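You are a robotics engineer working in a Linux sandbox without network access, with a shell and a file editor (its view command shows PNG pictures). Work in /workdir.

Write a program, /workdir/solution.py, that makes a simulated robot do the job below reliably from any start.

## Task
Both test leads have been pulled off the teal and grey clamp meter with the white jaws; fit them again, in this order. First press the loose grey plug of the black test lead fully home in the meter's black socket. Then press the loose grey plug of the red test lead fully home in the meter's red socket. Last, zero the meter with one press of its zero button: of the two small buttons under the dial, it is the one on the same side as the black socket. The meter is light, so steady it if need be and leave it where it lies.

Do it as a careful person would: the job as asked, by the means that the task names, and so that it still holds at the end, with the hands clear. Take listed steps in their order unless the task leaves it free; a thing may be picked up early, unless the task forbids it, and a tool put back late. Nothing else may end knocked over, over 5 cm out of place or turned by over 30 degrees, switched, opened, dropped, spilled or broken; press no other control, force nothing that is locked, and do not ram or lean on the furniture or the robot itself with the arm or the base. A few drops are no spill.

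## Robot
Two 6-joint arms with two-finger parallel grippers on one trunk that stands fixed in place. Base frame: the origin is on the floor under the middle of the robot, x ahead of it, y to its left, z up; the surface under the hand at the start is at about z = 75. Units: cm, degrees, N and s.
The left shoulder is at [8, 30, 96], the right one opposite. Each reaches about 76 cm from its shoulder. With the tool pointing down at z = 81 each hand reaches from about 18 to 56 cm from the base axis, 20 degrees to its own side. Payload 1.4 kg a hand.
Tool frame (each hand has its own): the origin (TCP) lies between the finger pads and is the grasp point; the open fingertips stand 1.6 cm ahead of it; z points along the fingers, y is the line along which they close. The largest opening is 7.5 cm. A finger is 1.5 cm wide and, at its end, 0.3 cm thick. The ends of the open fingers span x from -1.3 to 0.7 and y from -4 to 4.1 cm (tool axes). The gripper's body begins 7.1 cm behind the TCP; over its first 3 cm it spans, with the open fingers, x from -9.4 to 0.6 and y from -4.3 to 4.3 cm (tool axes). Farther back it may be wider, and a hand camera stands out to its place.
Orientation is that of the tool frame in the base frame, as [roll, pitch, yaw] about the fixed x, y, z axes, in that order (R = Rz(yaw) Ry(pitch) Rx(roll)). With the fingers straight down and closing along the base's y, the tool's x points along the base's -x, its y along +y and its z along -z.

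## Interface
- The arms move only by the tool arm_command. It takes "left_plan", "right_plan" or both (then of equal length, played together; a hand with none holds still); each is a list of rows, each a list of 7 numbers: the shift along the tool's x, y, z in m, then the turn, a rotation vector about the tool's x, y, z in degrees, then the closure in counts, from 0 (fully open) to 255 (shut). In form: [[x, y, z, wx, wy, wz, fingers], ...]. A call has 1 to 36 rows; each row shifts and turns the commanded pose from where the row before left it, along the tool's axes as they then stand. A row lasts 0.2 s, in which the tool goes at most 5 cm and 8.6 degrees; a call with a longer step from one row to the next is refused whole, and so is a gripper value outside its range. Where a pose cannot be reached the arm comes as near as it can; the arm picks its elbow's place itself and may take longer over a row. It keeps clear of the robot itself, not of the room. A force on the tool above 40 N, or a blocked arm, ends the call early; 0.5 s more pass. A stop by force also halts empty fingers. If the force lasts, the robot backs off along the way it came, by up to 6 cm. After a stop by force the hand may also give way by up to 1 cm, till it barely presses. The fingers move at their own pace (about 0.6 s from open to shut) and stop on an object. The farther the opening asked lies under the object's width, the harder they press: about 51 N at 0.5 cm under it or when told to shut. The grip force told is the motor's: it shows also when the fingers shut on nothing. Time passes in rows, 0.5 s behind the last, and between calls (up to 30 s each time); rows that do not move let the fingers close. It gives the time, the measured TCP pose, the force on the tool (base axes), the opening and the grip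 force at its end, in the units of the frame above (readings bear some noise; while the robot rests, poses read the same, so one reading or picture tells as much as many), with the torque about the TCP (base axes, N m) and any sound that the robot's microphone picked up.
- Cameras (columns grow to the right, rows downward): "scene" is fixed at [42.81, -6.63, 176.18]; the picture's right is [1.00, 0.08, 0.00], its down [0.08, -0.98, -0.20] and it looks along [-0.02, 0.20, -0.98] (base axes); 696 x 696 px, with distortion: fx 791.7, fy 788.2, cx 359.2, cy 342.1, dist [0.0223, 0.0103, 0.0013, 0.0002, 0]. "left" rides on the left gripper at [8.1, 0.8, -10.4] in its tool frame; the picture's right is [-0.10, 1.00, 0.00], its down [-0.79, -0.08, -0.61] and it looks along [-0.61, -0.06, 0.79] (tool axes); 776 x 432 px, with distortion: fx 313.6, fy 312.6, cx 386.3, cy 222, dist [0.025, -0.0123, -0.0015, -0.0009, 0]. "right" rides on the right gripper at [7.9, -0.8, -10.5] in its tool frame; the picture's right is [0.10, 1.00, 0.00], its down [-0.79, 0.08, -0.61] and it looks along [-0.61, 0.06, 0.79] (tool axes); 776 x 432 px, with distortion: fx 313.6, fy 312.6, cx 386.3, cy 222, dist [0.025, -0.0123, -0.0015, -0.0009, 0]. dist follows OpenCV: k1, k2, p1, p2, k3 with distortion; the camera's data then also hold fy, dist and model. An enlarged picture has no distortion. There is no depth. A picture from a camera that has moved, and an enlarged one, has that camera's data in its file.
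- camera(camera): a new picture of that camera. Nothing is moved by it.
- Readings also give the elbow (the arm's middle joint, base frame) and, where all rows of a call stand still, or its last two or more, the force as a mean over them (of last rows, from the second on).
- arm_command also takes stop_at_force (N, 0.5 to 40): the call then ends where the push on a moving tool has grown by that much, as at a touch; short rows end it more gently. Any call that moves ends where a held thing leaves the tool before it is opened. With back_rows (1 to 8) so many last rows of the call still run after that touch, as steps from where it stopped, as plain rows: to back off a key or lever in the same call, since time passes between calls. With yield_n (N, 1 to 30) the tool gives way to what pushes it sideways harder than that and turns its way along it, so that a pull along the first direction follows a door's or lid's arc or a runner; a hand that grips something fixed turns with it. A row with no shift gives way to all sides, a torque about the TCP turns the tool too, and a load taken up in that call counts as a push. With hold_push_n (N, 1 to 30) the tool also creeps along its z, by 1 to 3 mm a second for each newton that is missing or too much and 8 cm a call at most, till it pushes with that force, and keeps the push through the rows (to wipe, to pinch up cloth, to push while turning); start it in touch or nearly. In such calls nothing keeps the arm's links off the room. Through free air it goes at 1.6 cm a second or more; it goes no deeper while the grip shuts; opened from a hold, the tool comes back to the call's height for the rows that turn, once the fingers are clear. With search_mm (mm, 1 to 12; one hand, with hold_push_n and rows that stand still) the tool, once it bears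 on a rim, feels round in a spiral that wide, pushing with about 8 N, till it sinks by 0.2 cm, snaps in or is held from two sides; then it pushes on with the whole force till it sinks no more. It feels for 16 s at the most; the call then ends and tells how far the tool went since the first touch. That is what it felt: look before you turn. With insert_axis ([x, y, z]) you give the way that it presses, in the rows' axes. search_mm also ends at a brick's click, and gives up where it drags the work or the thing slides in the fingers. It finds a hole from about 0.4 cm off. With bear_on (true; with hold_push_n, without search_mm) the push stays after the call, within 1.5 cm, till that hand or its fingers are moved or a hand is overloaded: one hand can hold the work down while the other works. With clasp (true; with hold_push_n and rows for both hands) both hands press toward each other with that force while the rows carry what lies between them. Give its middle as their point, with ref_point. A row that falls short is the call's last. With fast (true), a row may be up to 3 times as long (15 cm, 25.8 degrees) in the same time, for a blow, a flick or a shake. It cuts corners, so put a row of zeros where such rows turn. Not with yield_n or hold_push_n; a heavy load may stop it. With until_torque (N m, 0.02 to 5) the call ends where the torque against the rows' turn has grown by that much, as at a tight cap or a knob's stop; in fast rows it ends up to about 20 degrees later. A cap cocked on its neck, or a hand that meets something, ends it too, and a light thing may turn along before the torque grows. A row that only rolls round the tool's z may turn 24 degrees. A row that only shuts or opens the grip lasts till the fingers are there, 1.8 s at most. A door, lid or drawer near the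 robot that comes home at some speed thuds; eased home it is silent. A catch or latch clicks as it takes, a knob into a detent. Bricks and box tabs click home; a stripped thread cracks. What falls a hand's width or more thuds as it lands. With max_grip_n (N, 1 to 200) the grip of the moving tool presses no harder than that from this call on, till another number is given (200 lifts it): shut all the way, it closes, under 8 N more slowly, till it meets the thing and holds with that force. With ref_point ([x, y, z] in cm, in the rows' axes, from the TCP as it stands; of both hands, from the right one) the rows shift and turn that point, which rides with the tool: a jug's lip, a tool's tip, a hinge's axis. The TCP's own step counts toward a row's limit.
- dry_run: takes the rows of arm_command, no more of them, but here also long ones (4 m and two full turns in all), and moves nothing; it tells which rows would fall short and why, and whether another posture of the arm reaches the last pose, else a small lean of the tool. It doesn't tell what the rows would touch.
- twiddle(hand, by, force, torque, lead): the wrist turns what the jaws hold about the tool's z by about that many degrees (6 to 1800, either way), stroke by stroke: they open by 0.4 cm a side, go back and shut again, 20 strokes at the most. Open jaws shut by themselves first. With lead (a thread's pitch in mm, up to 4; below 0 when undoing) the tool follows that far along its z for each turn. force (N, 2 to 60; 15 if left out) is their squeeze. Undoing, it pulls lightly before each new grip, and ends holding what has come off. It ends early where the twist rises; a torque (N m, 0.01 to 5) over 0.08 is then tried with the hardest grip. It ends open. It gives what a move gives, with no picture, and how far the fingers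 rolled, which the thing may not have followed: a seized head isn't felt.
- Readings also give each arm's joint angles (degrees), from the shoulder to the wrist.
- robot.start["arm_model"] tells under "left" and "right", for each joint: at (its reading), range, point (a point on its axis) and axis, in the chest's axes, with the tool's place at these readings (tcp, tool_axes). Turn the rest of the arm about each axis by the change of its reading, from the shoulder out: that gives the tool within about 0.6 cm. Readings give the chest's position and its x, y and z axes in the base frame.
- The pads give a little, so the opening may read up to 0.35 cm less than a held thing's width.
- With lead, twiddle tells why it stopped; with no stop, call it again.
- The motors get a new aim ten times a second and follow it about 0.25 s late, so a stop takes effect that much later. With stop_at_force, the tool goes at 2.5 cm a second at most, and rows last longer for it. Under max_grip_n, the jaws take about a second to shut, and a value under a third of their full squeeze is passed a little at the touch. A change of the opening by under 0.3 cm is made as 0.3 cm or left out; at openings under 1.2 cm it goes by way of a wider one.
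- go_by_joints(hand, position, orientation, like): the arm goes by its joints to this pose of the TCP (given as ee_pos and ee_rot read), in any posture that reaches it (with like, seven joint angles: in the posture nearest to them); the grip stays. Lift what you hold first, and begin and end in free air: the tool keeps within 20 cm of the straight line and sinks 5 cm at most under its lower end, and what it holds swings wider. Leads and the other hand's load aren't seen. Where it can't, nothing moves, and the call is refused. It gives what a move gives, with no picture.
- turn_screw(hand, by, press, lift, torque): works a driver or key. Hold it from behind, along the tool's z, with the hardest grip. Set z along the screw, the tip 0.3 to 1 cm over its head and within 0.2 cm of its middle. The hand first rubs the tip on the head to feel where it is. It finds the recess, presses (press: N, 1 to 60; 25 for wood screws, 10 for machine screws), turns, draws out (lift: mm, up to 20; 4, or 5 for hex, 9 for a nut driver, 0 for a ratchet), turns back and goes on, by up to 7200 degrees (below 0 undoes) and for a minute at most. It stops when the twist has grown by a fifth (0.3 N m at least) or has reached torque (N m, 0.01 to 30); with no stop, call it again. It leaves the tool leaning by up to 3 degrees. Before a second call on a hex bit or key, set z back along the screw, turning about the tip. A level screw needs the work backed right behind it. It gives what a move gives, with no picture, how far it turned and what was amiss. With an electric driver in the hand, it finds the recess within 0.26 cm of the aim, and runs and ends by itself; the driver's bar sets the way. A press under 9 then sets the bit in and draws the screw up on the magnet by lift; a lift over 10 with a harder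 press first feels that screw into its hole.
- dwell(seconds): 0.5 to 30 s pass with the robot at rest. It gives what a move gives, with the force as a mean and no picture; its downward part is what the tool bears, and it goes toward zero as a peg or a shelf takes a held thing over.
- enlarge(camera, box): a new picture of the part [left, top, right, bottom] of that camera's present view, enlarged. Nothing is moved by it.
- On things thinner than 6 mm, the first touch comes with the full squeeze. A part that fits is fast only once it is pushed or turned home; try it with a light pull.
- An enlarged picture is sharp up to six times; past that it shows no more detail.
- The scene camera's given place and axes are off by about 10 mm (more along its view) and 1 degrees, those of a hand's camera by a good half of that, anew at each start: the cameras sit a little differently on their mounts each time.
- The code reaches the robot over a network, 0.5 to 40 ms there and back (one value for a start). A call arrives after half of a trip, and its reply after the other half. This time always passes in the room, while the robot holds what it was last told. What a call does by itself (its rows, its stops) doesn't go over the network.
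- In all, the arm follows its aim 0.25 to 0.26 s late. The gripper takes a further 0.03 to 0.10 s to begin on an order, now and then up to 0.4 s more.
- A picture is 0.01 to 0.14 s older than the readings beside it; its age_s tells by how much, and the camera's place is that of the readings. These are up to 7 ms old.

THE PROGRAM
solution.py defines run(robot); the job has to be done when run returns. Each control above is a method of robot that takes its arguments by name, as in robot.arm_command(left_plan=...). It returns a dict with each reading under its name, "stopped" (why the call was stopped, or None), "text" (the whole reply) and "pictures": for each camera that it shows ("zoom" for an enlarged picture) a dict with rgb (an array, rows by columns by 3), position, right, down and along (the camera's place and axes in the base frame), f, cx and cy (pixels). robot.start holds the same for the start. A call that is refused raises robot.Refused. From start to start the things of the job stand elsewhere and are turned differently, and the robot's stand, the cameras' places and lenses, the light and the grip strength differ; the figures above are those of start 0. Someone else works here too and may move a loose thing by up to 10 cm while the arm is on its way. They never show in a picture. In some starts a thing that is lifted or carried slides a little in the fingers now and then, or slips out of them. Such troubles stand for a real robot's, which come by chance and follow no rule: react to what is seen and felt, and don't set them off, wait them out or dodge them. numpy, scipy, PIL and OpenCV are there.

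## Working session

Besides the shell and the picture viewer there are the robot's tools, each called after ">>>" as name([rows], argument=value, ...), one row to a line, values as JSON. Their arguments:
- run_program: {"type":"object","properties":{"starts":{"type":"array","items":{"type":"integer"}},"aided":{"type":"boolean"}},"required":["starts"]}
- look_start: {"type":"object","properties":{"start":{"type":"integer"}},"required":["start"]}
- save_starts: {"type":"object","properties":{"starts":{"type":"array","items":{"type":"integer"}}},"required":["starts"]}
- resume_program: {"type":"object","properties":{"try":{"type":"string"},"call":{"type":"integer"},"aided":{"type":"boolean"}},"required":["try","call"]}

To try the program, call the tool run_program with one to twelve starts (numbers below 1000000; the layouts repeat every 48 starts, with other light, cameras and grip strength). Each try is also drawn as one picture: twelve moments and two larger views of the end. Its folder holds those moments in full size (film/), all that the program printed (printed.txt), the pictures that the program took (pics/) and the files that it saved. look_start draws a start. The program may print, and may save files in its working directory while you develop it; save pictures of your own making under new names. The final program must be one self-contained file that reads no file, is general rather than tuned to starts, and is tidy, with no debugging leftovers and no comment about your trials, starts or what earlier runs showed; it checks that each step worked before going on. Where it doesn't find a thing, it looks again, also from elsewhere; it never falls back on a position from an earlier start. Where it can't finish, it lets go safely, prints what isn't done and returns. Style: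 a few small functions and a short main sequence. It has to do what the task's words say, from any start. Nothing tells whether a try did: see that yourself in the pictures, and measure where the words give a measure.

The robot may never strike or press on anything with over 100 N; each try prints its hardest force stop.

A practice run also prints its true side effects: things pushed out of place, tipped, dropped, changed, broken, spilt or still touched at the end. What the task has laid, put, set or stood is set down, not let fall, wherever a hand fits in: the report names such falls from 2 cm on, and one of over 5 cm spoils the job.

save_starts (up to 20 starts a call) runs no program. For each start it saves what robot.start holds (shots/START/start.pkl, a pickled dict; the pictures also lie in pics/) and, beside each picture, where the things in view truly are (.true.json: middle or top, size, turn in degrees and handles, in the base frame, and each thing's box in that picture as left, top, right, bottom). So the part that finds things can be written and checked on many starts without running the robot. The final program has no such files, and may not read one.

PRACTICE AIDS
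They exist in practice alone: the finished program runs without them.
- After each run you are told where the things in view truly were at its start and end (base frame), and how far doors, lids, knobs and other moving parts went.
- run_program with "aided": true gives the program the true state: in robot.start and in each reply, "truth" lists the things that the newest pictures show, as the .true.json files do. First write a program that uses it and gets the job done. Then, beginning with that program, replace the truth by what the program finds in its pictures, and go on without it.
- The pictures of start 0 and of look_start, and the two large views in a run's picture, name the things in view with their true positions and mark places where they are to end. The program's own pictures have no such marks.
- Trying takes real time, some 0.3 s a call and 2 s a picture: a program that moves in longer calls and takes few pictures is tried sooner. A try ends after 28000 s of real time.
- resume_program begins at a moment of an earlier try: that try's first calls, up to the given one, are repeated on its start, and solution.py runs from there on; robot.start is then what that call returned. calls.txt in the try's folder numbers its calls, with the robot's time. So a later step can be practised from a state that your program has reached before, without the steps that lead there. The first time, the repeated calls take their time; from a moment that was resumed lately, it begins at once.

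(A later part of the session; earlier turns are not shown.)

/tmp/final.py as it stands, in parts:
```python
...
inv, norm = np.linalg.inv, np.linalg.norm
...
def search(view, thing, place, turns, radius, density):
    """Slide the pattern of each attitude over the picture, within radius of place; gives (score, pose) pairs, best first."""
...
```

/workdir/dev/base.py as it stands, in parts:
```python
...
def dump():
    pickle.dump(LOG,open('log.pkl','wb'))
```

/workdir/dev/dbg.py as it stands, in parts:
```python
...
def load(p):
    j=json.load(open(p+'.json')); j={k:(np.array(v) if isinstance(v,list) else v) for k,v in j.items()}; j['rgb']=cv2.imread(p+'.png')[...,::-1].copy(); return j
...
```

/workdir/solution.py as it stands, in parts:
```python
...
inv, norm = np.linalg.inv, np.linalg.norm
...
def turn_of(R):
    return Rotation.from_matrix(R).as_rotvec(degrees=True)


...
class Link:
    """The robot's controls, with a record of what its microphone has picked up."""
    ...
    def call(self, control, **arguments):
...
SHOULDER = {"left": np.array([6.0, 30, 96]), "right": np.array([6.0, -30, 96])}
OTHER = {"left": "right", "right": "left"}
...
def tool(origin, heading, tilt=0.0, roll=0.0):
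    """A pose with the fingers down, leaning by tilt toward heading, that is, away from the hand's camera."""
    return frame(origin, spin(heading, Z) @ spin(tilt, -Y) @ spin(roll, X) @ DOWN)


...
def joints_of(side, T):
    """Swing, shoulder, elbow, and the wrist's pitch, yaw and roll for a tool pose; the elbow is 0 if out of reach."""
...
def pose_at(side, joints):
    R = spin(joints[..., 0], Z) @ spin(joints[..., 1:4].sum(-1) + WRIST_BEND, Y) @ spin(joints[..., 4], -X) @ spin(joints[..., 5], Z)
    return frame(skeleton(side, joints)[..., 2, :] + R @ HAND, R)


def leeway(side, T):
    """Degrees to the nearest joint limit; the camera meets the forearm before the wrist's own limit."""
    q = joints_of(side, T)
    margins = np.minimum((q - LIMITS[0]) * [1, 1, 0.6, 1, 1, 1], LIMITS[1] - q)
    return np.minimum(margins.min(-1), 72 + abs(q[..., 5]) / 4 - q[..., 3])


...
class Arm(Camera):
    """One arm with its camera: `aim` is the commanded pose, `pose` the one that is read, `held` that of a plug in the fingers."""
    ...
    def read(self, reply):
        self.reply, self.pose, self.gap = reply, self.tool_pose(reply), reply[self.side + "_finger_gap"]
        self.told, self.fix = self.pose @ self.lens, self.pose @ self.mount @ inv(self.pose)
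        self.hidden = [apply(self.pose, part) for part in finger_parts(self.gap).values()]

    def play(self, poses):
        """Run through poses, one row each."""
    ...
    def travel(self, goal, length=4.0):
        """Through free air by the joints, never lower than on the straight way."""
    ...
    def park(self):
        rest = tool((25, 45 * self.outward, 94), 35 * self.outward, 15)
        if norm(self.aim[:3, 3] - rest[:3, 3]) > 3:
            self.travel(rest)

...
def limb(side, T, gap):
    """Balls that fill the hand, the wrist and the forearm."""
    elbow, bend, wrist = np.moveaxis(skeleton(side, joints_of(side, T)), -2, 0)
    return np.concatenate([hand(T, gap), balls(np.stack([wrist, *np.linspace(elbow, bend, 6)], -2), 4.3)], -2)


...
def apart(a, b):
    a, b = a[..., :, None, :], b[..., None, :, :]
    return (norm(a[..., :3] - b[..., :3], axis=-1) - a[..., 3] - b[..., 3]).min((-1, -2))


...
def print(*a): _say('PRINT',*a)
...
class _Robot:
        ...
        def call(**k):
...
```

```bash
cd /workdir; cat dev/p2_shapes.py dev/p3_vision.py
```

```text
# ---------------------------------------------------------------- shapes, as sets of convex parts

def rings(profile, axis=Z, origin=(0, 0, 0)):
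    """A turned part from (place along the axis, radius) pairs."""
    a = np.linspace(0, 2 * np.pi, 32, endpoint=False)[:, None]
    circle = np.cos(a) * Y + np.sin(a) * np.cross(axis, Y)
    return np.vstack([origin + s * axis + r * circle for s, r in profile])


def block(xs, ys, zs):
    return np.array(list(product(xs, ys, zs)), float)


def plug_parts(height, tail_height, neck, length):
    """Origin under the barrel, z up the barrel, x along the tail."""
    up = tail_height * Z
    return {"barrel": rings([(0, 0.35), (0.2, 0.55), (height - 0.229, 0.55), (height - 0.023, 0.416)]),
            "cap": rings([(height - 0.023, 0.416), (height, 0.416)]),
            "neck": rings([(0, 0.513), (neck, 0.513), (neck + 0.218, 0.394)], X, up),
            "tail": rings([(neck + 0.218, 0.394), (length, 0.295)], X, up),
            "lead": rings([(length, 0.18), (length + 0.7, 0.18)], X, up)}


def finger_parts(gap):
    """Both fingers in the tool frame: the slim end of each, and its thick root."""
    def section(side, z, front, thickness):
        pad, rear = gap / 2 + 0.015 * (1.45 - z), -0.57 - 0.79 * (1.45 - z)
        return [(front, side * pad, z), (front, side * (pad + thickness), z), (rear, side * pad, z), (rear, side * (pad + 0.3), z)]

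    parts = {}
    for side in (-1, 1):
        kink = section(side, -1.264, 0.705, 0.726)
        parts["end", side] = np.array(section(side, 1.45, 0.69, 0.288) + kink)
        parts["root", side] = np.array(kink + section(side, -3.15, 0.79, 1.392))
    return parts


TABLE = 75.0
PLUG_SIZES = {"black": (2.903, 2.38, 1.613, 3.24), "red": (1.591, 1.061, 2.066, 4.105)}
BODY = ("barrel", "neck", "tail")
PLUGS = {colour: plug_parts(*sizes) for colour, sizes in PLUG_SIZES.items()}

# The meter's origin is on its face between the sockets, with x toward the jaws and z out of the face.
SOCKETS = {"black": 0.99 * Y, "red": -1.21 * Y}
SEATED = 0.2
ZERO = np.array([3.5, 1.1, 0.146])
METER = {**{colour: rings([(0, 0.54), (0.08, 0.54)], Z, place) for colour, place in SOCKETS.items()},
         "zero": block((3.15, 3.85), (0.305, 1.895), (0, 0.146)),
         "hold": block((3.15, 3.85), (-1.895, -0.305), (0, 0.146)),
         "dial": rings([(0, 1.627), (0.55, 1.627)], Z, 6.5 * X),
         "bezel": block((9.96, 13.05), (-2.4, 2.4), (0, 0.05)),
         "screen": block((10.3, 12.705), (-2.056, 2.056), (0.05,)),
         "panel": np.vstack([block((x,), (-y, y), (-0.155, 0)) for x, y in ((-1.26, 2.16), (4.09, 2.487), (13.5, 2.62))])}

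# ---------------------------------------------------------------- pictures

def wood_pixels(log):
    warm, green = log[..., 0] - log[..., 2], log[..., 1] - (log[..., 0] + log[..., 2]) / 2
    return (warm > 0.12) & (warm < 0.75) & (abs(green) < 0.12) & (log[..., 1] > 4.3), warm, green


def colour_cast(picture):
    """Gains that give the bench's wood the same hue in every camera."""
    wood, warm, green = wood_pixels(np.log(picture["rgb"] + 8.0))
    warm, green = np.median(warm[wood]) - 0.29, np.median(green[wood]) - 0.02
    return np.exp([-warm / 2, -green, warm / 2])


class View:
    """An enlarged picture, colour-balanced, with its pinhole camera."""

    def __init__(self, picture, cast, fix):
        self.axes = np.array([picture["right"], picture["down"], picture["along"]]) @ fix[:3, :3].T
        self.position = apply(fix, picture["position"])
        self.f, self.centre = picture["f"], np.array([picture["cx"], picture["cy"]])
        rgb = cv2.GaussianBlur(((picture["rgb"] + 8.0) * cast).astype(np.float32), (0, 0), 0.8)
        wood = wood_pixels(np.log(rgb[::3, ::3]))[0]
        self.rgb = rgb / (np.median(rgb[::3, ::3, 1][wood]) if wood.mean() > 0.05 else 170)
        self.size = np.array(rgb.shape[1::-1])
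        self.hidden = []

    def project(self, points):
        p = (points - self.position) @ self.axes.T
        return self.f * p[..., :2] / np.maximum(p[..., 2:], 0.5) + self.centre

    def scale(self, point):
        """Pixels per cm at a point."""
        return self.f / max((point - self.position) @ self.axes[2], 0.5)

    def on_level(self, pixel, height):
        ray = np.append((pixel - self.centre) / self.f, 1) @ self.axes
        return self.position + ray * (height - self.position[2]) / min(ray[2], -0.05)

    def sample(self, pixels):
        pixels = pixels.astype(np.float32)
        return cv2.remap(self.rgb, pixels[..., 0], pixels[..., 1], cv2.INTER_LINEAR, borderMode=cv2.BORDER_REPLICATE)

    def hull(self, pose, part):
        """Outline of a convex part: its vertex numbers and their pixels."""
        pixels = self.project(apply(pose, part))
        order = cv2.convexHull(pixels.astype(np.float32), returnPoints=False)[:, 0]
        return order, pixels[order]

    def hide(self, pose, parts):
        self.hidden += [self.hull(pose, part)[1] for part in parts]


def colours(rgb):
    """How much each pixel looks grey, red, dark, teal and wooden, from 0 to 1."""
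    r, g, b = np.moveaxis(np.log(rgb), -1, 0)
    warm, green = r - b, g - (r + b) / 2
    plain = ramp(warm, 0.12, 0.0) * ramp(warm, -0.75, -0.55) * ramp(abs(green), 0.16, 0.10)
    return {"grey": plain * ramp(g, -1.25, -0.9),
            "red": ramp(r - g, 0.25, 0.45),
            "black": ramp(np.maximum(r, g), -0.55, -0.95) * ramp(g - r, 0.55, 0.35),
            "teal": ramp(g - r, 0.3, 0.55) * ramp(b - g, 0.4, 0.25),
            "wood": ramp(warm, 0.05, 0.17) * ramp(r - g, 0.4, 0.28) * ramp(g, -0.9, -0.6)}


def outside(polygon, pixels):
    """Signed distance of pixels from a convex polygon, positive outside."""
    edges = np.roll(polygon, -1, 0) - polygon
    normals = edges[:, ::-1] * [1, -1] / (norm(edges, axis=1)[:, None] + 1e-9)
    return (pixels @ normals.T - (polygon * normals).sum(1)).max(1)


def outline(view, pose, parts, name, step, covers=()):
    """Samples along the visible outline of one part: model points and outward normals in the picture."""
    order, polygon = view.hull(pose, parts[name])
    edges = np.roll(polygon, -1, 0) - polygon
    lengths = norm(edges, axis=1)
    ends = np.cumsum(lengths)
    scale = view.scale(apply(pose, parts[name].mean(0)))
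    along = np.arange(step * scale / 2, ends[-1], step * scale)[:2000]
    k = np.searchsorted(ends, along)
    share = (1 - (ends[k] - along) / lengths[k])[:, None]
    points = parts[name][order[k]] * (1 - share) + parts[name][np.roll(order, -1)[k]] * share
    pixels = view.project(apply(pose, points))
    seen = ((pixels > 4) & (pixels < view.size - 5)).all(1)
    for cover in covers:
        seen &= outside(view.hull(pose, parts[cover])[1], pixels) > 0.02 * scale
    for cover in view.hidden:
        seen &= outside(cover, pixels) > 0.06 * scale
    return points[seen], (edges[k][:, ::-1] * [1, -1] / lengths[k, None])[seen]


def find_edges(view, pixels, normals, reach, rate):
    """Along each normal, the offset of the best edge within reach, and how good it is."""
    offsets = np.arange(-np.ceil(reach) - 4, np.ceil(reach) + 5)
    strip = view.sample(pixels[:, None] + offsets[:, None] * normals[:, None])
    inner, outer = strip[:, :-6], strip[:, 6:]
    slope = norm(strip[:, 4:-2] - strip[:, 2:-4], axis=-1)
    peak = np.zeros(slope.shape, bool)
    peak[:, 1:-1] = (slope[:, 1:-1] >= slope[:, :-2]) & (slope[:, 1:-1] > slope[:, 2:])
    worth = peak * rate(inner, outer) * slope / (slope + 0.12)
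    k = (worth * np.exp(-0.5 * (offsets[3:-3] / reach) ** 2)).argmax(1).clip(1, slope.shape[1] - 2)
    rows = np.arange(len(k))
    before, at, after = slope[rows, k - 1], slope[rows, k], slope[rows, k + 1]
    return offsets[3:-3][k] + np.clip((after - before) / (4 * at - 2 * before - 2 * after + 1e-6), -0.5, 0.5), worth[rows, k]


def match(view, pose, model, reach):
    """Model outline points, their normals, the edges found for them and the weights of these."""
    found = []
    for points, normals, rate in model(view, pose):
        if len(points):
            pixels = view.project(apply(pose, points))
            offsets, worth = find_edges(view, pixels, normals, reach, rate)
            found.append((points, normals, pixels + offsets[:, None] * normals, ramp(worth, 0.05, 0.3)))
    return [np.concatenate(column) for column in zip(*found)] if found else None


def fit(view, pose, model, reaches, slack=(3, 3, 3, 30, 30, 30), prior=None):
    """Pull a model onto the picture's edges; gives the pose, the share of its outline found, and the count."""
    prior = pose if prior is None else prior
    scale = view.scale(pose[:3, 3])
    for reach in reaches:
        reach = max(reach * scale, 2.5)
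        found = match(view, pose, model, reach)
        if found is None or found[3].sum() < 8:
            return pose, 0.0, 0
        points, normals, edges, weights = found

        def moved(step):
            return pose @ frame(step[:3], turn(step[3:]))

        def misses(T):
            return ((view.project(apply(T, points)) - edges) * normals).sum(1)

        def residuals(step):
            T = moved(step)
            drift = inv(prior) @ T
            miss = misses(T) / max(reach / 5, 0.6)
            return np.concatenate([np.sqrt(weights * np.log1p(miss ** 2)) * np.sign(miss),
                                   np.append(drift[:3, 3], turn_of(drift[:3, :3])) / slack])

        pose = moved(least_squares(residuals, np.zeros(6), method="lm", x_scale=[1, 1, 1, 20, 20, 20], max_nfev=60).x)
    good = weights * (abs(misses(pose)) < max(1.2, 0.02 * scale))
    return pose, good.mean(), good.sum()


def contrast(channels, sign):
    """Rates edges that get brighter (sign 1) or darker (sign -1) toward the outside."""
    def rate(inner, outer):
        return ramp(sign * np.log(outer[..., channels].mean(-1) / inner[..., channels].mean(-1)), 0.05, 0.3)
    return rate


def plug_model(colour):
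    parts = PLUGS[colour]

    def body_edge(inner, outer):
        return colours(inner)["grey"] * (1 - 0.5 * colours(outer)["grey"])

    def cap_edge(inner, outer):
        return contrast([1], 1)(inner, outer) * (1 - 0.7 * colours(inner)["grey"] * colours(outer)["grey"] * ramp(inner[..., 1], 0.5, 0.8))

    def model(view, pose):
        for name in BODY:
            yield *outline(view, pose, parts, name, 0.07, [n for n in parts if n != name]), body_edge
        if angle(pose[:3, 2], view.position - apply(pose, parts["cap"].mean(0))) < 82:
            yield *outline(view, pose, parts, "cap", 0.06), cap_edge
    return model


def meter_model(view, pose):
    def on_panel(inner, outer):
        return contrast([1, 2], 1)(inner, outer) * colours(outer)["grey"]

    def panel_edge(inner, outer):
        return colours(inner)["grey"] * contrast([0], -1)(inner, outer) * ramp(np.log(outer[..., 1] / outer[..., 0]), 0.1, 0.3)

    for name in ("black", "red", "zero", "hold"):
        yield *outline(view, pose, METER, name, 0.08, ["dial"]), on_panel
    yield *outline(view, pose, METER, "dial", 0.3), on_panel
    yield *outline(view, pose, METER, "bezel", 0.3, ["dial"]), on_panel
    yield *outline(view, pose, METER, "screen", 0.3, ["dial"]), contrast([1], -1)
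    points, normals = outline(view, pose, METER, "panel", 0.15, ["dial", "zero", "hold"])
    keep = (points[:, 0] < 9.5) & ((points[:, 0] > -0.9) | (abs(points[:, 1]) < 1.8))
    yield points[keep], normals[keep], panel_edge


def finger_model(gap):
    parts = finger_parts(gap)

    def edge(inner, outer):
        return np.maximum(contrast([0], 1)(inner, outer), contrast([2], 1)(inner, outer)) * ramp(inner.max(-1), 0.75, 0.55)

    def model(view, pose):
        for name in parts:
            points, normals = outline(view, pose, parts, name, 0.06, [n for n in parts if n != name])
            keep = points[:, 2] > -1.6
            yield points[keep], normals[keep], edge
    return model


def stencils(view, pose, parts, density, extent):
    """A function that draws the mask of some parts, with density pixels per cm, centred on the pose's origin."""
    half, k = int(extent * density), density / view.scale(pose[:3, 3])
    polygons = {name: (view.hull(pose, part)[1] - view.project(pose[:3, 3])) * k + half for name, part in parts.items()}

    def mask(*names, grow=0):
        drawn = np.zeros((2 * half + 1, 2 * half + 1), np.uint8)
        for name in names:
            cv2.fillConvexPoly(drawn, np.round(polygons[name] * 16).astype(np.int32), 1, shift=4)
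        return cv2.dilate(drawn, np.ones((3, 3), np.uint8), iterations=round(grow * density)).astype(np.float32)
    return mask


def spread(mask, least=1):
    return mask / max(mask.sum(), least)


def plug_pattern(colour):
    def pattern(view, pose, density):
        mask = stencils(view, pose, PLUGS[colour], density, 5.5)
        cap = mask("cap") * (angle(pose[:3, 2], view.position - pose[:3, 3]) < 82)
        body, lead = spread(mask(*BODY) * (1 - cap)), mask("lead") * (1 - mask(*BODY))
        around = spread(mask(*BODY, grow=0.4) * (1 - mask(*PLUGS[colour])))
        return {"grey": 0.7 * body - 0.5 * around, "wood": 0.5 * around - 0.4 * body,
                colour: 0.3 * spread(cap, density ** 2 / 5) + 0.3 * spread(lead, density ** 2 / 8) - 0.5 * body}
    return pattern


def meter_pattern(view, pose, density):
    mask = stencils(view, pose, dict(METER, case=block((-2.2, 12), (-3, 3), (0,))), density, 15)
    dark = mask("black", "zero", "hold", "dial")
    face = spread(mask("panel") * (1 - dark) * (1 - mask("red", "bezel")))
    return {"grey": 0.4 * face - 0.2 * spread(dark), "teal": 0.4 * spread(mask("case") * (1 - mask("panel"))) - 0.4 * face,
            "red": 0.3 * spread(mask("red")) - 0.3 * face, "black": 0.15 * spread(mask("black")) + 0.15 * spread(mask("dial")) - 0.3 * face}


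def attitudes(yaws, rolls=(0,), pitches=(0,)):
    yaw, roll, pitch = grid(yaws, rolls, pitches)
    return spin(yaw, Z) @ spin(pitch, Y) @ spin(roll, X)


class Thing(NamedTuple):
    """How a thing is recognised: a coarse colour pattern finds it, an outline model gives its pose."""
    name: str
    pattern: Callable
    density: float
    attitudes: list
    model: Callable
    corners: np.ndarray
    height: float


RESTING, HANGING = attitudes(range(0, 360, 15), range(-80, 81, 20)), attitudes(range(0, 360, 15), range(-60, 61, 30), (30, 55, 80))
THE_METER = Thing("meter", meter_pattern, 5.0, [attitudes(range(0, 360, 5))], meter_model, block((-1.5, 7), (-2.5, 2.5), (0,)), TABLE + 3.1)
THE_PLUG = {colour: Thing(colour, plug_pattern(colour), 8.0, [RESTING, HANGING], plug_model(colour),
                          np.vstack([parts["barrel"][::4], parts["tail"][::4]]), TABLE) for colour, parts in PLUGS.items()}
LEAD_STEP = 0.7


def search(view, thing, place, turns, radius, density):
    """Slide the pattern of each attitude over the picture, within radius of place; gives (score, pose) pairs, best first."""
    k = density / view.scale(place)
    planes = colours(view.rgb)
    for plane, polygon in product(planes.values(), view.hidden):
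        cv2.fillConvexPoly(plane, np.round(polygon).astype(np.int32), 0)
    planes = {name: cv2.resize(plane, None, fx=k, fy=k, interpolation=cv2.INTER_AREA) for name, plane in planes.items()}
    reach, found = int(radius * density), []
    corner = np.round((view.project(place) + 0.5) * k - 0.5) - reach
    for R in turns:
        kernels = thing.pattern(view, frame(place, R), density)
        pad = len(kernels["grey"]) // 2
        window = np.float32([[1, 0, pad - corner[0]], [0, 1, pad - corner[1]]])
        area = cv2.warpAffine(np.dstack([planes[name] for name in kernels]), window, (2 * (reach + pad) + 1,) * 2)
        scores = cv2.matchTemplate(area, np.dstack(list(kernels.values())).astype(np.float32), cv2.TM_CCORR)
        for _ in range(2):
            _, score, _, spot = cv2.minMaxLoc(scores)
            found.append((score, frame(view.on_level((corner + spot + 0.5) / k - 0.5, place[2]), R)))
            cv2.circle(scores, spot, int(3 * density), -1, -1)
    return sorted(found, key=lambda pair: -pair[0])


def best_fit(view, model, guesses, reaches=(0.5, 0.4, 0.3, 0.2, 0.1, 0.05, 0.03), **options):
    return max((fit(view, guess, model, reaches, **options) for guess in guesses), key=lambda result: result[1] * result[2])


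def wears_colour(view, colour, plug):
    """Whether the cap and the lead of a plug have this colour."""
    parts = PLUGS[colour]
    spots = np.vstack([0.5 * (parts[name] + parts[name].mean(0))[::8] for name in ("cap", "lead")])
    return (colours(view.sample(view.project(apply(plug, spots))[None]))["red"].mean() > 0.3) == (colour == "red")


def trace_lead(view, colour, plug):
    """Follow a lead from its plug for as long as it shows; gives its points and how clearly each one shows."""
    r, g, _ = np.moveaxis(np.log(view.rgb), -1, 0)
    plane = (r - g if colour == "red" else -np.maximum(r, g) - colours(view.rgb)["teal"]).astype(np.float32)
    neck, end = view.project(apply(plug, block((0, PLUG_SIZES[colour][3]), (0,), (PLUG_SIZES[colour][1],))))
    paths, headings, scores = np.array([[[*end, 1]]]), np.radians([bearing(end - neck)]), np.zeros(1)
    best, bends, scale = (0, paths[0]), np.radians(np.arange(-24, 25, 6)), view.scale(plug[:3, 3])
    for _ in range(60):
        parents, bend = np.repeat(np.arange(len(scores)), len(bends)), np.tile(bends, len(scores))
        headings = headings[parents] + bend
        ahead = np.column_stack([np.cos(headings), np.sin(headings)]) * scale
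        tips = paths[parents, -1, :2] + LEAD_STEP * ahead
        across = (tips[:, None] + np.array([[-0.45], [0], [0.45]]) * (ahead[:, None, ::-1] * [1, -1])).astype(np.float32)
        left, middle, right = cv2.remap(plane, across[..., 0], across[..., 1], cv2.INTER_LINEAR, borderMode=cv2.BORDER_REPLICATE).T
        marks = np.column_stack([tips, ramp(middle - np.maximum(left, right), 0.05, 0.45)])
        scores = scores[parents] + marks[:, 2] - 0.35 - 2 * bend ** 2
        order = np.argsort(-scores)
        cells = np.round(np.column_stack([tips / scale / 0.15, headings / 0.2]))[order]
        keep = order[np.sort(np.unique(cells, axis=0, return_index=True)[1])[:150]]
        paths, headings, scores = np.concatenate([paths[parents[keep]], marks[keep, None]], 1), headings[keep], scores[keep]
        best = max(best, (scores[0], paths[0]), key=lambda pair: pair[0])
    return np.array([view.on_level(mark[:2], TABLE + 1.2) for mark in best[1]]), best[1][:, 2]


def bare_spots(view):
    """Places on the bench with nothing thicker than a lead around them."""
    places = block(np.arange(24, 56, 2), np.arange(-30, 31, 2), (TABLE,))
    scale = view.scale(places.mean(0))
    wood = cv2.blur(colours(view.rgb)["wood"], (int(1.5 * scale),) * 2) > 0.45
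    room = cv2.distanceTransform(wood.astype(np.uint8), cv2.DIST_L2, 5) / scale
    columns, rows = np.clip(view.project(places), 0, view.size - 1).astype(int).T
    return places[room[rows, columns] >= min(5.5, room[rows, columns].max() - 1)]


class Link:
    """The robot's controls, with a record of what its microphone has picked up."""

    def __init__(self, robot):
        self.robot, self.start, self.sounds = robot, robot.start, ""

    def call(self, control, **arguments):
        try:
            reply = getattr(self.robot, control)(**arguments)
        except self.robot.Refused as refusal:
            raise Trouble(f"the robot refused: {refusal}")
        self.sounds += " " + str(reply.get("heard") or "")
        return reply


class Camera:
    """A camera that takes enlarged pictures of given places and finds things in them."""

    def __init__(self, link, name):
        picture = link.start["pictures"][name]
        self.link, self.name, self.cast = link, name, colour_cast(picture)
        self.size, self.f, self.centre = np.array(picture["rgb"].shape[1::-1]), picture["f"], np.array([picture["cx"], picture["cy"]])
        self.told = frame(picture["position"], np.array([picture["right"], picture["down"], picture["along"]]).T)
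        self.fix, self.hidden = np.eye(4), []

    def look(self, points, margin, covers=()):
        local = apply(inv(self.fix @ self.told), points)
        depth = np.maximum(local[:, 2:], 3)
        pixels, margin = self.f * local[:, :2] / depth + self.centre, margin * self.f / np.median(depth)
        low, high = pixels.min(0) - margin, pixels.max(0) + margin
        half = self.size / 2 * np.clip(((high - low) / self.size).max(), 1 / 6, 1)
        middle = np.clip((low + high) / 2, half, self.size - half)
        reply = self.link.call("enlarge", camera=self.name, box=[int(round(v)) for v in (*(middle - half), *(middle + half))])
        view = View(reply["pictures"]["zoom"], self.cast, self.fix)
        view.hide(np.eye(4), [*self.hidden, *covers])
        return view

    def recognise(self, thing, guess, radius, covers=(), turns=()):
        """The thing's pose if it lies within radius of the guess, turned about as guessed or as in turns; else None."""
        view = self.look(apply(guess, thing.corners), radius, covers)
        nods, yaws = grid((-6, 0, 6), range(-12, 13, 4))
        near = spin(nods, view.axes[0]) @ guess[:3, :3] @ spin(yaws, Z)
        found = [pose for _, pose in search(view, thing, guess[:3, 3], [*near, *turns], radius, thing.density)[:5]]
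        pose, share, count = best_fit(view, thing.model, [guess, frame(found[0][:3, 3], guess[:3, :3])] + found)
        return pose if share > 0.6 and count > 40 and (thing is THE_METER or wears_colour(view, thing.name, pose)) else None

    def follow(self, thing, guess, covers=()):
        """The pose of a thing that is known to within a few millimetres, or None."""
        pose, share, count = best_fit(self.look(apply(guess, thing.corners), 0.8, covers), thing.model, [guess])
        return pose if share > 0.7 and count > 40 else self.recognise(thing, guess, 3.5, covers)

    def hunt(self, thing, xs, ys, radius, covers=()):
        """Go over a grid of cells, then look closely at the likeliest places; gives the thing's pose or None."""
        views = [(self.look(cell + block((-radius, radius), (-radius, radius), (0,)), 3, covers), cell) for cell in block(xs, ys, (thing.height,))]
        for turns in thing.attitudes:
            found, tried = [pair for view, cell in views for pair in search(view, thing, cell, turns[::2], radius + 0.5, 0.7 * thing.density)], []
            for _, guess in sorted(found, key=lambda pair: -pair[0]):
                if len(tried) < 6 and all(norm(guess[:3, 3] - place) > 3 for place in tried):
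                    tried.append(guess[:3, 3])
                    pose = self.recognise(thing, guess, 2.5, covers, () if thing is THE_METER else turns)
                    if pose is not None:
                        return pose
        return None
```

```bash
cd /workdir; cat dev/hook.py; cat dev/build.sh dev/lim.sh; grep -n 'text' runs/012_start13/log.txt | grep -v 'joints allow' | head -30 | cut -c1-600; ls runs/012_start13
```

```text
# ================= development hook
import pickle as _pickle, time as _time, traceback as _tb
np.set_printoptions(precision=2, suppress=True, linewidth=200)
_LOG=[]; _TXT=[]; _S={'t':0,'n':0,'view':None}; _LIMIT=globals().get('_LIMIT',620)
class _Late(Exception): pass
def _say(*a): _TXT.append(f"{_S['n']:3d} {_S['t']:5.1f} "+' '.join(str(x) for x in a))
def print(*a): _say('PRINT',*a)
def _pp(T): return f"{T[:3,3]} z{T[:3,2]} h{bearing(T[:3,0]):.0f}"
def _tl(T): return f"h{heading_of(T):.0f} t{np.degrees(np.arcsin(-T[2,0])):.0f} r{np.degrees(np.arcsin(T[2,1])):.0f}"
class _Robot:
    def __init__(s,r): s.r=r; s.start=r.start; s.Refused=r.Refused
    def __getattr__(s,name):
        def call(**k):
            if _S['t']>_LIMIT: raise _Late()
            rep=getattr(s.r,name)(**k); _S['n']+=1; _S['t']=rep.get('time_s',_S['t']); _S['reply']=rep
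            if rep.get('stopped'): _say('STOPPED',rep['stopped'])
            if rep.get('heard'): _say('HEARD',rep['heard'])
            if name=='arm_command':
                odd=[l for l in rep['text'].split('\n') if l.strip() and not l.startswith(('left_','right_','time_s','chest','heard','It is shown','pictures'))]
                if odd: _say('  text',' / '.join(odd)[:260])
            return rep
        return call
def _wrap(owner,name,after,before=None):
    f=owner[name] if isinstance(owner,dict) else getattr(owner,name)
    def g(*a,**k):
        if before: before(*a,**k)
        r=f(*a,**k)
        if after: after(r,*a,**k)
        return r
    if isinstance(owner,dict): owner[name]=g
    else: setattr(owner,name,g)
def _look(v,cam,*a):
    p=dict(_S['reply']['pictures']['zoom']); p['rgb']=cv2.imencode('.jpg',p['rgb'],[1,93])[1]
    v.log=dict(tag='view',n=_S['n'],cam=cam.name,pic=p,cast=cam.cast,fix=cam.fix,hidden=v.hidden,pose=getattr(cam,'pose',None),gap=getattr(cam,'gap',None),fits=[]); _LOG.append(v.log)
def _kind(model):
    return 'meter' if model is meter_model else next((c for c in PLUGS if THE_PLUG[c].model is model),'finger')
def _best(r,view,model,guesses,*a,**k):
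    view.log['hidden']=view.hidden; view.log['fits'].append((_kind(model),r[0],float(r[1]),float(r[2]),guesses[0]))
    _say(' fit',view.log['cam'],_kind(model),_pp(r[0]),f'{r[1]:.2f} {r[2]:.0f} moved',r[0][:3,3]-guesses[0][:3,3],f'{degrees_between(r[0],guesses[0]):.0f}')
def _play(r,arm,poses):
    _say('  move',arm.side[0],len(poses),arm.pose[:3,3],_tl(arm.pose),'lag',arm.aim[:3,3]-arm.pose[:3,3],'F',np.array(arm.reply[arm.side+'_force']),'gap',arm.gap,f'lee{leeway(arm.side,arm.aim):.0f}')
    _LOG.append(dict(tag='move',n=_S['n'],side=arm.side,aim=arm.aim,pose=arm.pose))
_G=globals()
_wrap(Camera,'look',_look); _wrap(_G,'best_fit',_best); _wrap(Arm,'play',_play)
_wrap(Arm,'calibrate',lambda r,arm:_say('MOUNT',arm.side,arm.mount[:3,3]))
_wrap(Arm,'press',lambda r,*a:_say('PRESS',r))
_wrap(Arm,'nudge',None,lambda arm,shift,*a:_say(' nudge',shift))
_wrap(Arm,'settle',None,lambda arm,goal,way:_say(' settle',apply(goal,TIP)-apply(arm.pose,TIP),f'{degrees_between(goal,arm.pose):.1f}'))
_wrap(Bench,'survey',lambda r,b:_say('SURVEY',_pp(b.meter),list(b.seated),b.zeroed))
_wrap(Bench,'find_plug',lambda r,b,c:_say('PLUG',c,_pp(r[0]),'anchor',r[1].anchor[:2],f'free {r[1].free:.0f} ease {r[1].ease:.0f} lacks {lacking(c,r[1]):.0f} spots {len(b.spots)}'))
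_wrap(_G,'reach_for',lambda r,*a:_say('GRASP',r[1].side,r[1].sequel,_pp(r[0].pose),f'cost {r[1].cost:.1f} flip {int(r[1].tool[0,0]>0)}',_tl(r[0].pose@r[1].tool),f'right {degrees_between(r[1].tool,r[1].shut):.0f}'))
_wrap(_G,'take',lambda r,t,*a:_say('TAKEN',t.arm.gap))
_wrap(_G,'carry',lambda r,*a:_say('CARRY yaw',round(bearing(r[1][:3,0])),_tl(r[0].arm.pose)))
_wrap(_G,'insert',lambda r,*a:_say('INSERT',r))
for _n in ('draw_lead','hand_over','lay_down','zero_meter'): _wrap(_G,_n,lambda r,*a,_n=_n:_say('DONE',_n),lambda *a,_n=_n:_say('BEGIN',_n))
_run=run
def run(robot):
    try: _run(_Robot(robot)); _say('END')
    except _Late: _say('LATE')
    except Exception: _say('CRASH',_tb.format_exc())
    finally:
        _pickle.dump(_LOG,open('log.pkl','wb')); open('log.txt','w').write('\n'.join(_TXT)+'\n')
cd /workdir; cat dev/p[1-6]_*.py > /tmp/final.py; if [ "$1" = final ]; then cp /tmp/final.py solution.py; else cat /tmp/final.py dev/hook.py $1 > solution.py; fi; python3 -c "exec(open('solution.py').read())" && wc -l solution.py
# build with a sim-time limit
cd /workdir; sh dev/build.sh >/dev/null; sed -i "s/globals().get('_LIMIT',[0-9]*)/$1/" solution.py; grep -c "_LIMIT=$1" solution.py
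calls.txt
film
film.png
log.pkl
log.txt
pics
printed.txt
solution.py
```

```bash
cd /workdir; sed -n '/BEGIN draw_lead/,$p' runs/012_start13/log.txt | grep -v ' fit ' | head -40 | cut -c1-330; sed -n 44,50p runs/012_start13/calls.txt | cut -c1-400
```

```text
 36  48.9 BEGIN draw_lead
 37  56.3   text right joints allow a turn about the tool's z of: [70.0, -160.0]
 37  56.3   move r 6 [34.65 14.4  79.18] h14 t44 r0 lag [0.14 0.01 0.42] F [ 2.2  7.4 -2.2] gap 0.97 lee38
 38  60.5   text left joints allow a turn about the tool's z of: [50.0, -10.0]
 38  60.5   move l 18 [51.92  9.83 84.91] h-91 t11 r1 lag [-0.18 -0.22 -0.42] F [-10.2   5.   -0.5] gap 7.46 lee12
 39  60.5  settle [ 0.22  1.55 -3.49] 0.9
 40  64.1   text left joints allow a turn about the tool's z of: [40.0, -20.0]
 40  64.1   move l 8 [51.89 11.16 81.25] h-92 t10 r1 lag [ 0.02  0.01 -0.24] F [ 3.  -1.8  0.7] gap 7.46 lee18
 41  64.1  nudge [0.22 0.55 0.22]
 42  65.5   text left joints allow a turn about the tool's z of: [40.0, -20.0]
 42  65.5   move l 3 [52.17 11.74 81.31] h-92 t11 r0 lag [-0.03 -0.03 -0.3 ] F [-7.2  2.   0.8] gap 7.46 lee18
 43  65.5  nudge [-0.02 -0.15 -3.08]
 44  68.7   text left joints allow a turn about the tool's z of: [40.0, -10.0]
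 44  68.7   move l 12 [52.25 11.59 78.55] h-92 t11 r1 lag [-0.22  0.02 -0.65] F [-0.2  0.1  2. ] gap 7.46 lee20
 45  70.0   text left joints allow a turn about the tool's z of: [40.0, -10.0]
 45  70.0   move l 3 [52.04 11.59 78.23] h-92 t11 r0 lag [-0.01  0.02 -0.33] F [-6.6  2.8  0.7] gap 5.98 lee20
 46  71.3   text right hand out of reach, approached as far as the arm can: row 4 (row 4: the arm would meet the other arm; short by 0.7 cm and 0.0 degrees) / right joints allow a turn about the tool's z of: [70.0, 0.0]
 46  71.3   move r 15 [34.05 14.17 79.35] h13 t45 r-1 lag [-8.51  2.57  4.16] F [ 4.4  3.6 -3. ] gap 0.97 lee37
 47  72.3   text right joints allow a turn about the tool's z of: [70.0, -160.0]
 47  72.3   move r 2 [34.7  14.16 79.32] h13 t45 r-0 lag [-7.37  2.13  3.43] F [0.3 0.4 0.1] gap 0.97 lee37
 48  74.0   text left joints allow a turn about the tool's z of: [40.0, -10.0]
 48  74.0   move l 3 [52.04 11.54 78.28] h-92 t11 r0 lag [-0.01  0.07 -0.38] F [-0.1  0.2  0.2] gap 7.48 lee20
 49  75.8   text left joints allow a turn about the tool's z of: [40.0, -30.0]
 49  75.8   move l 6 [51.63 11.83 81.76] h-92 t10 r-1 lag [0.33 0.02 1.14] F [ 4.7 -2.4 -0.6] gap 7.48 lee18
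 50  79.9   text left joints allow a turn about the tool's z of: [120.0, -130.0]
 50  79.9   move l 18 [25.21 44.87 94.01] h34 t15 r-0 lag [-0.21  0.13 -0.01] F [1.8 1.4 2.4] gap 7.48 lee20
 50  79.9 DONE draw_lead
 52  82.5 HEARD click
 52  82.5   text right hand out of reach, approached as far as the arm can: row 9 (row 9: the arm is stretched; short by 0.9 cm and 2.0 degrees) / right joints allow a turn about the tool's z of: [130.0, -100.0]
 52  82.5   move r 13 [51.   10.61 83.88] h54 t30 r-2 lag [-0.51 -5.13  1.69] F [-4.8 -1.3  3.8] gap 0.97 lee11
 54  86.9   text right hand out of reach, approached as far as the arm can: row 1 (row 1: the arm can't take that pose from this posture; short by 0.9 cm and 0.0 degrees) / right joints allow a turn about the tool's z of: [130.0, -100.0]
 54  86.9   move r 4 [50.52  9.04 81.94] h53 t26 r-2 lag [0.48 1.57 7.94] F [-0.4  1.8 -0.7] gap 0.97 lee-6
 60  86.9 PRINT Starting this step again: the socket is out of reach with this grasp.
 60  86.9 BEGIN lay_down
 61  92.7   text right hand out of reach, approached as far as the arm can: row 2 (row 2: the arm can't take that pose from this posture; short by 1.1 cm and 0.0 degrees) / right joints allow a turn about the tool's z of: [40.0, -10.0]
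 61  92.7   move r 2 [50.02  8.4  81.88] h53 t24 r-2 lag [ 0.98  2.21 10.06] F [-1.3  2.5 -2.6] gap 0.97 lee-6
 62  94.6   text right joints allow a turn about the tool's z of: [130.0, -110.0]
 62  94.6   move r 7 [46.34  7.18 80.09] h50 t35 r-3 lag [-4.34 -1.18  3.63] F [7.2 4.7 4.7] gap 0.97 lee31
 62  94.6  settle [-4.59 -1.33 -0.39] 10.7
 63  97.0   text right joints allow a turn about the tool's z of: [130.0, -110.0]
44 68.7 s arm_command
45 70.0 s arm_command
46 71.3 s arm_command
47 72.3 s arm_command
48 74.0 s arm_command
49 75.8 s arm_command
50 79.9 s arm_command
```

```bash
cd /workdir; cat > dev/e_coll.py <<'EOF'

import pickle
def run(robot):
    link=Link(robot); arms={s:Arm(link,s) for s in SHOULDER}; rng=np.random.default_rng(int(abs(robot.start['left_ee_pos'][0])*1000)); out=[]
    def rand(side,centre,spread):
        while True:
            T=tool(centre+rng.uniform(-1,1,3)*spread,rng.uniform(-180,180),rng.uniform(-10,50),rng.uniform(-50,50))
            if leeway(side,T)>12: return T
    for a in arms.values(): a.park()
    for k in range(8):
        s=['left','right'][k%2]; A,B=arms[s],arms[OTHER[s]]
        B.park()
        A.opening=[7.5,1.0][k//2%2]; B.opening=[7.5,1.0][k//4]
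        A.travel(rand(s,np.array([42,0,93]),np.array([10,12,2]))); B.play([B.aim]*3)
        for j in range(30):
            goal=rand(B.side,A.pose[:3,3]+[-3,0,0],np.array([10,8,6]))
            q0,q1=joints_of(B.side,np.array([B.aim,goal]))
            qs=q0+np.linspace(0,1,200)[:,None]*(q1-q0); Ts=pose_at(B.side,qs)
            d=apart(limb(B.side,Ts,B.gap),limb(A.side,A.pose,A.gap))
            if d.min()>6: continue
            i=max(1,np.argmax(d<14)); idx=np.unique(np.r_[np.linspace(0,i,7)[1:],np.linspace(i,199,31)[1:]].astype(int))
            path=np.array([B.aim,*Ts[idx]])
            rows=[[*map(float,st[:3,3]/100),*map(float,turn_of(st[:3,:3])),int(round(255*(1-B.opening/7.5)))] for st in inv(path[:-1])@path[1:]]
            try: r=link.call('dry_run',**{B.side+'_plan':rows})
            except Trouble as t: print(t); continue
            if not out: print(r.keys(), r['text'])
            out.append(dict(a=A.side,pa=A.pose,aa=A.aim,ga=A.gap,gb=B.gap,path=path[1:],text=r['text']))
    pickle.dump(out,open('coll.pkl','wb'))
EOF
cat dev/p[1-5]_*.py dev/e_coll.py > solution.py; python3 -c "exec(open('solution.py').read())"
```

```text
(no output)
```

>>> run_program(starts=[0,4])

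```text
start 0: the program ran to its end; ended at 76 s after 263 calls; force stops 0; side effects: none; picture: runs/013_start0/film.png
truly, at the start (base frame, cm): black meter plug middle [39.6, 15.1, 76.4], turned 6.0 degrees; clamp meter middle [64.2, -0.9, 76.9], turned -93.0 degrees; red meter plug middle [40.0, 8.5, 75.6], turned 89.0 degrees; meter zero button middle [57.8, 0.6, 78.6], slid to -0.0 (shut 0.0, open 0.1); needle post six middle [39.5, -35.5, 78.7], turned to 0.0 degrees (shut 0.0, open 25.0); needle post seven middle [38.1, -35.4, 78.7], turned to 0.0 degrees (shut 0.0, open 25.0); probe needle four middle [42.2, -35.4, 78.9], slid to 0.0 (shut 0.0, open 1.2); needle point three middle [44.6, -33.0, 78.8], turned to 0.2 degrees (shut 0.0, open -6.0); needle post five middle [40.9, -35.5, 78.7], turned to 0.0 degrees (shut 0.0, open 25.0); circuit board middle [43.6, -26.6, 78.6], turned 177.0 degrees; needle post four middle [42.4, -35.7, 78.7], turned to 0.0 degrees (shut 0.0, open 25.0); probe station middle [42.8, -30.5, 76.4], turned 176.0 degrees; board holder middle [43.6, -26.6, 77.9], turned 177.0 degrees; needle point two middle [45.9, -33.2, 78.8], turned to 0.2 degrees (shut 0.0, open -6.0); needle post three middle [43.9, -35.8, 78.7], turned to 0.0 degrees (shut 0.0, open 25.0); needle point one middle [46.9, -33.2, 78.8], turned to 0.2 degrees (shut 0.0, open -6.0)
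truly, at the end (base frame, cm): black meter plug middle [39.6, 15.1, 76.4], turned 6.0 degrees; clamp meter middle [64.2, -0.9, 76.9], turned -93.0 degrees; red meter plug middle [40.0, 8.5, 75.6], turned 89.0 degrees; meter zero button middle [57.8, 0.6, 78.6], slid to -0.0 (shut 0.0, open 0.1); red hook-up wire middle [46.8, -18.6, 78.3]; blue hook-up wire middle [46.3, -18.4, 78.1]; black hook-up wire middle [47.0, -18.6, 78.0]; orange hook-up wire middle [47.5, -18.8, 77.7]; teal hook-up wire middle [47.8, -18.9, 77.4]; black test probe middle [41.0, -16.7, 75.6], turned -85.0 degrees; ribbon cable middle [51.4, -13.7, 76.4], turned to -0.1 degrees (shut 0.0, open 80.0); ribbon cable middle [51.4, -15.4, 76.6], turned to -0.0 degrees (shut 0.0, open 80.0); debug adapter middle [51.6, -11.3, 76.4], turned -180.0 degrees; ribbon cable middle [52.2, -17.6, 77.0], turned to 0.2 degrees (shut 0.0, open 80.0); circuit board middle [43.6, -26.6, 78.6], turned 177.0 degrees; ribbon cable middle [54.7, -19.2, 77.1], turned to -0.1 degrees (shut 0.0, open 80.0)
truly, parts that move: meter zero button slides from 0 (shut) to 1 (open) mm: -0 at the start, -0 to -0 on the way, -0 at the end; needle post six turns from 0 (shut) to 25 (open) degrees: 0 at the start, 0 to 0 on the way, 0 at the end; needle post seven turns from 0 (shut) to 25 (open) degrees: 0 at the start, 0 to 0 on the way, 0 at the end; probe needle four slides from 0 (shut) to 12 (open) mm: 0 at the start, 0 to 0 on the way, 0 at the end; needle point three turns from 0 (shut) to -6 (open) degrees: 0.2 at the start, 0.2 to 0.2 on the way, 0.2 at the end; needle post five turns from 0 (shut) to 25 (open) degrees: 0 at the start, 0 to 0 on the way, 0 at the end; needle post four turns from 0 (shut) to 25 (open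) degrees: 0 at the start, 0 to 0 on the way, 0 at the end; needle point two turns from 0 (shut) to -6 (open) degrees: 0.2 at the start, 0.2 to 0.2 on the way, 0.2 at the end
dict_keys(['stopped', 'text', 'right hand would fall short', 'pictures']) right hand would fall short: row 28, 29, 30, 31, 32, 33, 34, 35, 36 (row 28: the arm would meet the other arm; short by 0.4 cm and 1.0 degrees; no clear posture reaches the last pose from here; it does with the tool turned by [14.0, 3.0, 4.0] degrees about the base axes)

start 4: the program ran to its end; ended at 80 s after 256 calls; force stops 0; side effects: none; picture: runs/013_start4/film.png
truly, at the start (base frame, cm): black meter plug middle [34.4, 10.6, 76.4], turned -157.0 degrees; clamp meter middle [57.5, 0.9, 76.5], turned -96.0 degrees; red meter plug middle [31.0, -2.1, 75.6], turned 41.0 degrees; meter zero button middle [51.2, 2.6, 78.1], slid to -0.0 (shut 0.0, open 0.1); needle post six middle [39.5, -35.5, 78.7], turned to 0.0 degrees (shut 0.0, open 25.0); needle post seven middle [38.1, -35.4, 78.7], turned to 0.0 degrees (shut 0.0, open 25.0); probe needle four middle [42.2, -35.4, 78.9], slid to 0.0 (shut 0.0, open 1.2); needle point three middle [44.6, -33.0, 78.8], turned to 0.2 degrees (shut 0.0, open -6.0); needle post five middle [40.9, -35.5, 78.7], turned to 0.0 degrees (shut 0.0, open 25.0); circuit board middle [43.6, -26.6, 78.6], turned 177.0 degrees; needle post four middle [42.4, -35.7, 78.7], turned to 0.0 degrees (shut 0.0, open 25.0); probe station middle [42.8, -30.5, 76.4], turned 176.0 degrees; board holder middle [43.6, -26.6, 77.9], turned 177.0 degrees; needle point two middle [45.9, -33.2, 78.8], turned to 0.2 degrees (shut 0.0, open -6.0); needle post three middle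 [43.9, -35.8, 78.7], turned to 0.0 degrees (shut 0.0, open 25.0); needle point one middle [46.9, -33.2, 78.8], turned to 0.2 degrees (shut 0.0, open -6.0)
truly, at the end (base frame, cm): black meter plug middle [34.4, 10.6, 76.4], turned -157.0 degrees; clamp meter middle [57.5, 0.9, 76.5], turned -96.0 degrees; meter zero button middle [51.2, 2.6, 78.1], slid to -0.0 (shut 0.0, open 0.1); meter dial middle [54.0, 1.2, 78.5], turned to 35.0 degrees (shut 0.0, open 105.0); meter hold button middle [50.9, 0.4, 78.1], slid to -0.0 (shut 0.0, open 0.1); clamp jaw trigger middle [60.8, 3.7, 76.5], turned to -0.0 degrees (shut 0.0, open 18.0); cartridge fuse middle [59.5, 15.0, 75.3], turned -11.0 degrees; usb stick middle [63.9, 10.9, 75.4], turned -110.0 degrees; cartridge fuse middle [59.5, 20.0, 75.3], turned -11.0 degrees; rechargeable battery middle [70.0, 14.5, 76.0], turned 90.0 degrees; rechargeable battery middle [70.0, 18.5, 76.0], turned 90.0 degrees; battery tray middle [70.0, 17.5, 75.4], turned -180.0 degrees; debug adapter middle [51.6, -11.3, 76.4], turned -180.0 degrees; rechargeable battery middle [70.0, 20.5, 76.0], turned 90.0 degrees; ribbon cable middle [51.4, -13.7, 76.4], turned to -0.0 degrees (shut 0.0, open 80.0); ribbon cable middle [51.4, -15.4, 76.6], turned to 0.0 degrees (shut 0.0, open 80.0)
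truly, parts that move: meter zero button slides from 0 (shut) to 1 (open) mm: -0 at the start, -0 to -0 on the way, -0 at the end; needle post six turns from 0 (shut) to 25 (open) degrees: 0 at the start, 0 to 0 on the way, 0 at the end; needle post seven turns from 0 (shut) to 25 (open) degrees: 0 at the start, 0 to 0 on the way, 0 at the end; probe needle four slides from 0 (shut) to 12 (open) mm: 0 at the start, 0 to 0 on the way, 0 at the end; needle point three turns from 0 (shut) to -6 (open) degrees: 0.2 at the start, 0.2 to 0.2 on the way, 0.2 at the end; needle post five turns from 0 (shut) to 25 (open) degrees: 0 at the start, 0 to 0 on the way, 0 at the end; needle post four turns from 0 (shut) to 25 (open) degrees: 0 at the start, 0 to 0 on the way, 0 at the end; needle point two turns from 0 (shut) to -6 (open) degrees: 0.2 at the start, 0.2 to 0.2 on the way, 0.2 at the end
dict_keys(['stopped', 'text', 'right hand would fall short', 'pictures']) right hand would fall short: row 35, 36 (row 35: the arm would meet the other arm; short by 0.8 cm and 1.0 degrees; no clear posture reaches the last pose from here; it does with the tool turned by [25.0, -5.0, 16.0] degrees about the base axes)
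```

```bash
cd /workdir; cat > dev/t21.py <<'EOF'
import pickle,re,glob,sys
exec(''.join(open(f).read() for f in sorted(glob.glob('/workdir/dev/p[1-5]_*.py'))))
np.set_printoptions(precision=1,suppress=True,linewidth=200)
D=[d for f in glob.glob('/workdir/runs/013*/coll.pkl') for d in pickle.load(open(f,'rb'))]
print(len(D))
hit=[];free=[]
for d in D:
    a=d['a'];b=OTHER[a]
    m=re.search(r'\(row (\d+): ([^;]*); short by ([\d.]+)',d['text'])
    A=limb(a,d['aa'],d['ga']); B=limb(b,d['path'],d['gb'])
    ap=apart(B,A)
    if m and 'other arm' in m[2]:
        k=int(m[1])-1
        dd=norm(B[k][:,None,:3]-A[None,:,:3],axis=-1)-B[k][:,None,3]-A[None,:,3]
        i,j=np.unravel_index(dd.argmin(),dd.shape)
        hit.append((ap[k],ap[k-1],i,j,float(m[3]),ap[:k].min())); 
    elif m: print('other',m[2])
    else: free.append(ap.min())
hit=np.array(hit); print(len(hit),len(free)); print(np.percentile(hit[:,0],[0,5,25,50,75,90,95,100])); print(np.percentile(free,[0,5,25,50,75,90,95,100]))
print(hit[np.argsort(-hit[:,0])][:25])
EOF
python3 dev/t21.py
```

```text
469
299 170
[-5.1 -4.1 -2.7 -1.5 -0.   2.1  2.8  4.8]
[-4.2 -3.7 -2.  -0.4  1.6  3.4  4.6  5.7]
[[ 4.8  5.   0.  10.   0.9  5. ]
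 [ 4.7  5.5 13.  13.   0.6  5.5]
 [ 4.7  5.8  5.   4.   0.4  5.8]
 [ 4.5  5.3  0.   5.   1.1  5.3]
 [ 4.4  5.8 13.   5.   0.4  5.8]
 [ 4.1  5.2  9.   4.   0.8  5.2]
 [ 4.   4.5 13.   4.   0.6  4.5]
 [ 3.9  5.   4.   4.   0.4  5. ]
 [ 3.6  4.5  4.   4.   0.7  4.5]
 [ 3.4  4.4 13.  13.   0.6  4.4]
 [ 3.3  4.2  4.   5.   0.4  4.2]
 [ 3.2  4.2  4.   5.   0.6  4.2]
 [ 3.   3.7  0.   7.   0.6  3.7]
 [ 2.9  3.7  1.   4.   0.5  3.7]
 [ 2.8  3.4  8.   5.   0.8  3.4]
 [ 2.8  3.8 13.   5.   0.5  3.8]
 [ 2.7  3.8  1.   4.   1.   3.8]
 [ 2.7  3.8 13.   6.   1.3  3.8]
 [ 2.6  3.4  4.   7.   0.7  3.4]
 [ 2.5  3.6  5.   0.   0.5  3.6]
 [ 2.5  3.1  7.   4.   0.9  3.1]
 [ 2.4  3.5 13.   5.   1.1  3.5]
 [ 2.3  3.3  4.   5.   1.4  3.3]
 [ 2.3  2.7  6.   3.   0.6  2.7]
 [ 2.3  2.8  9.   4.   1.2  2.8]]
```

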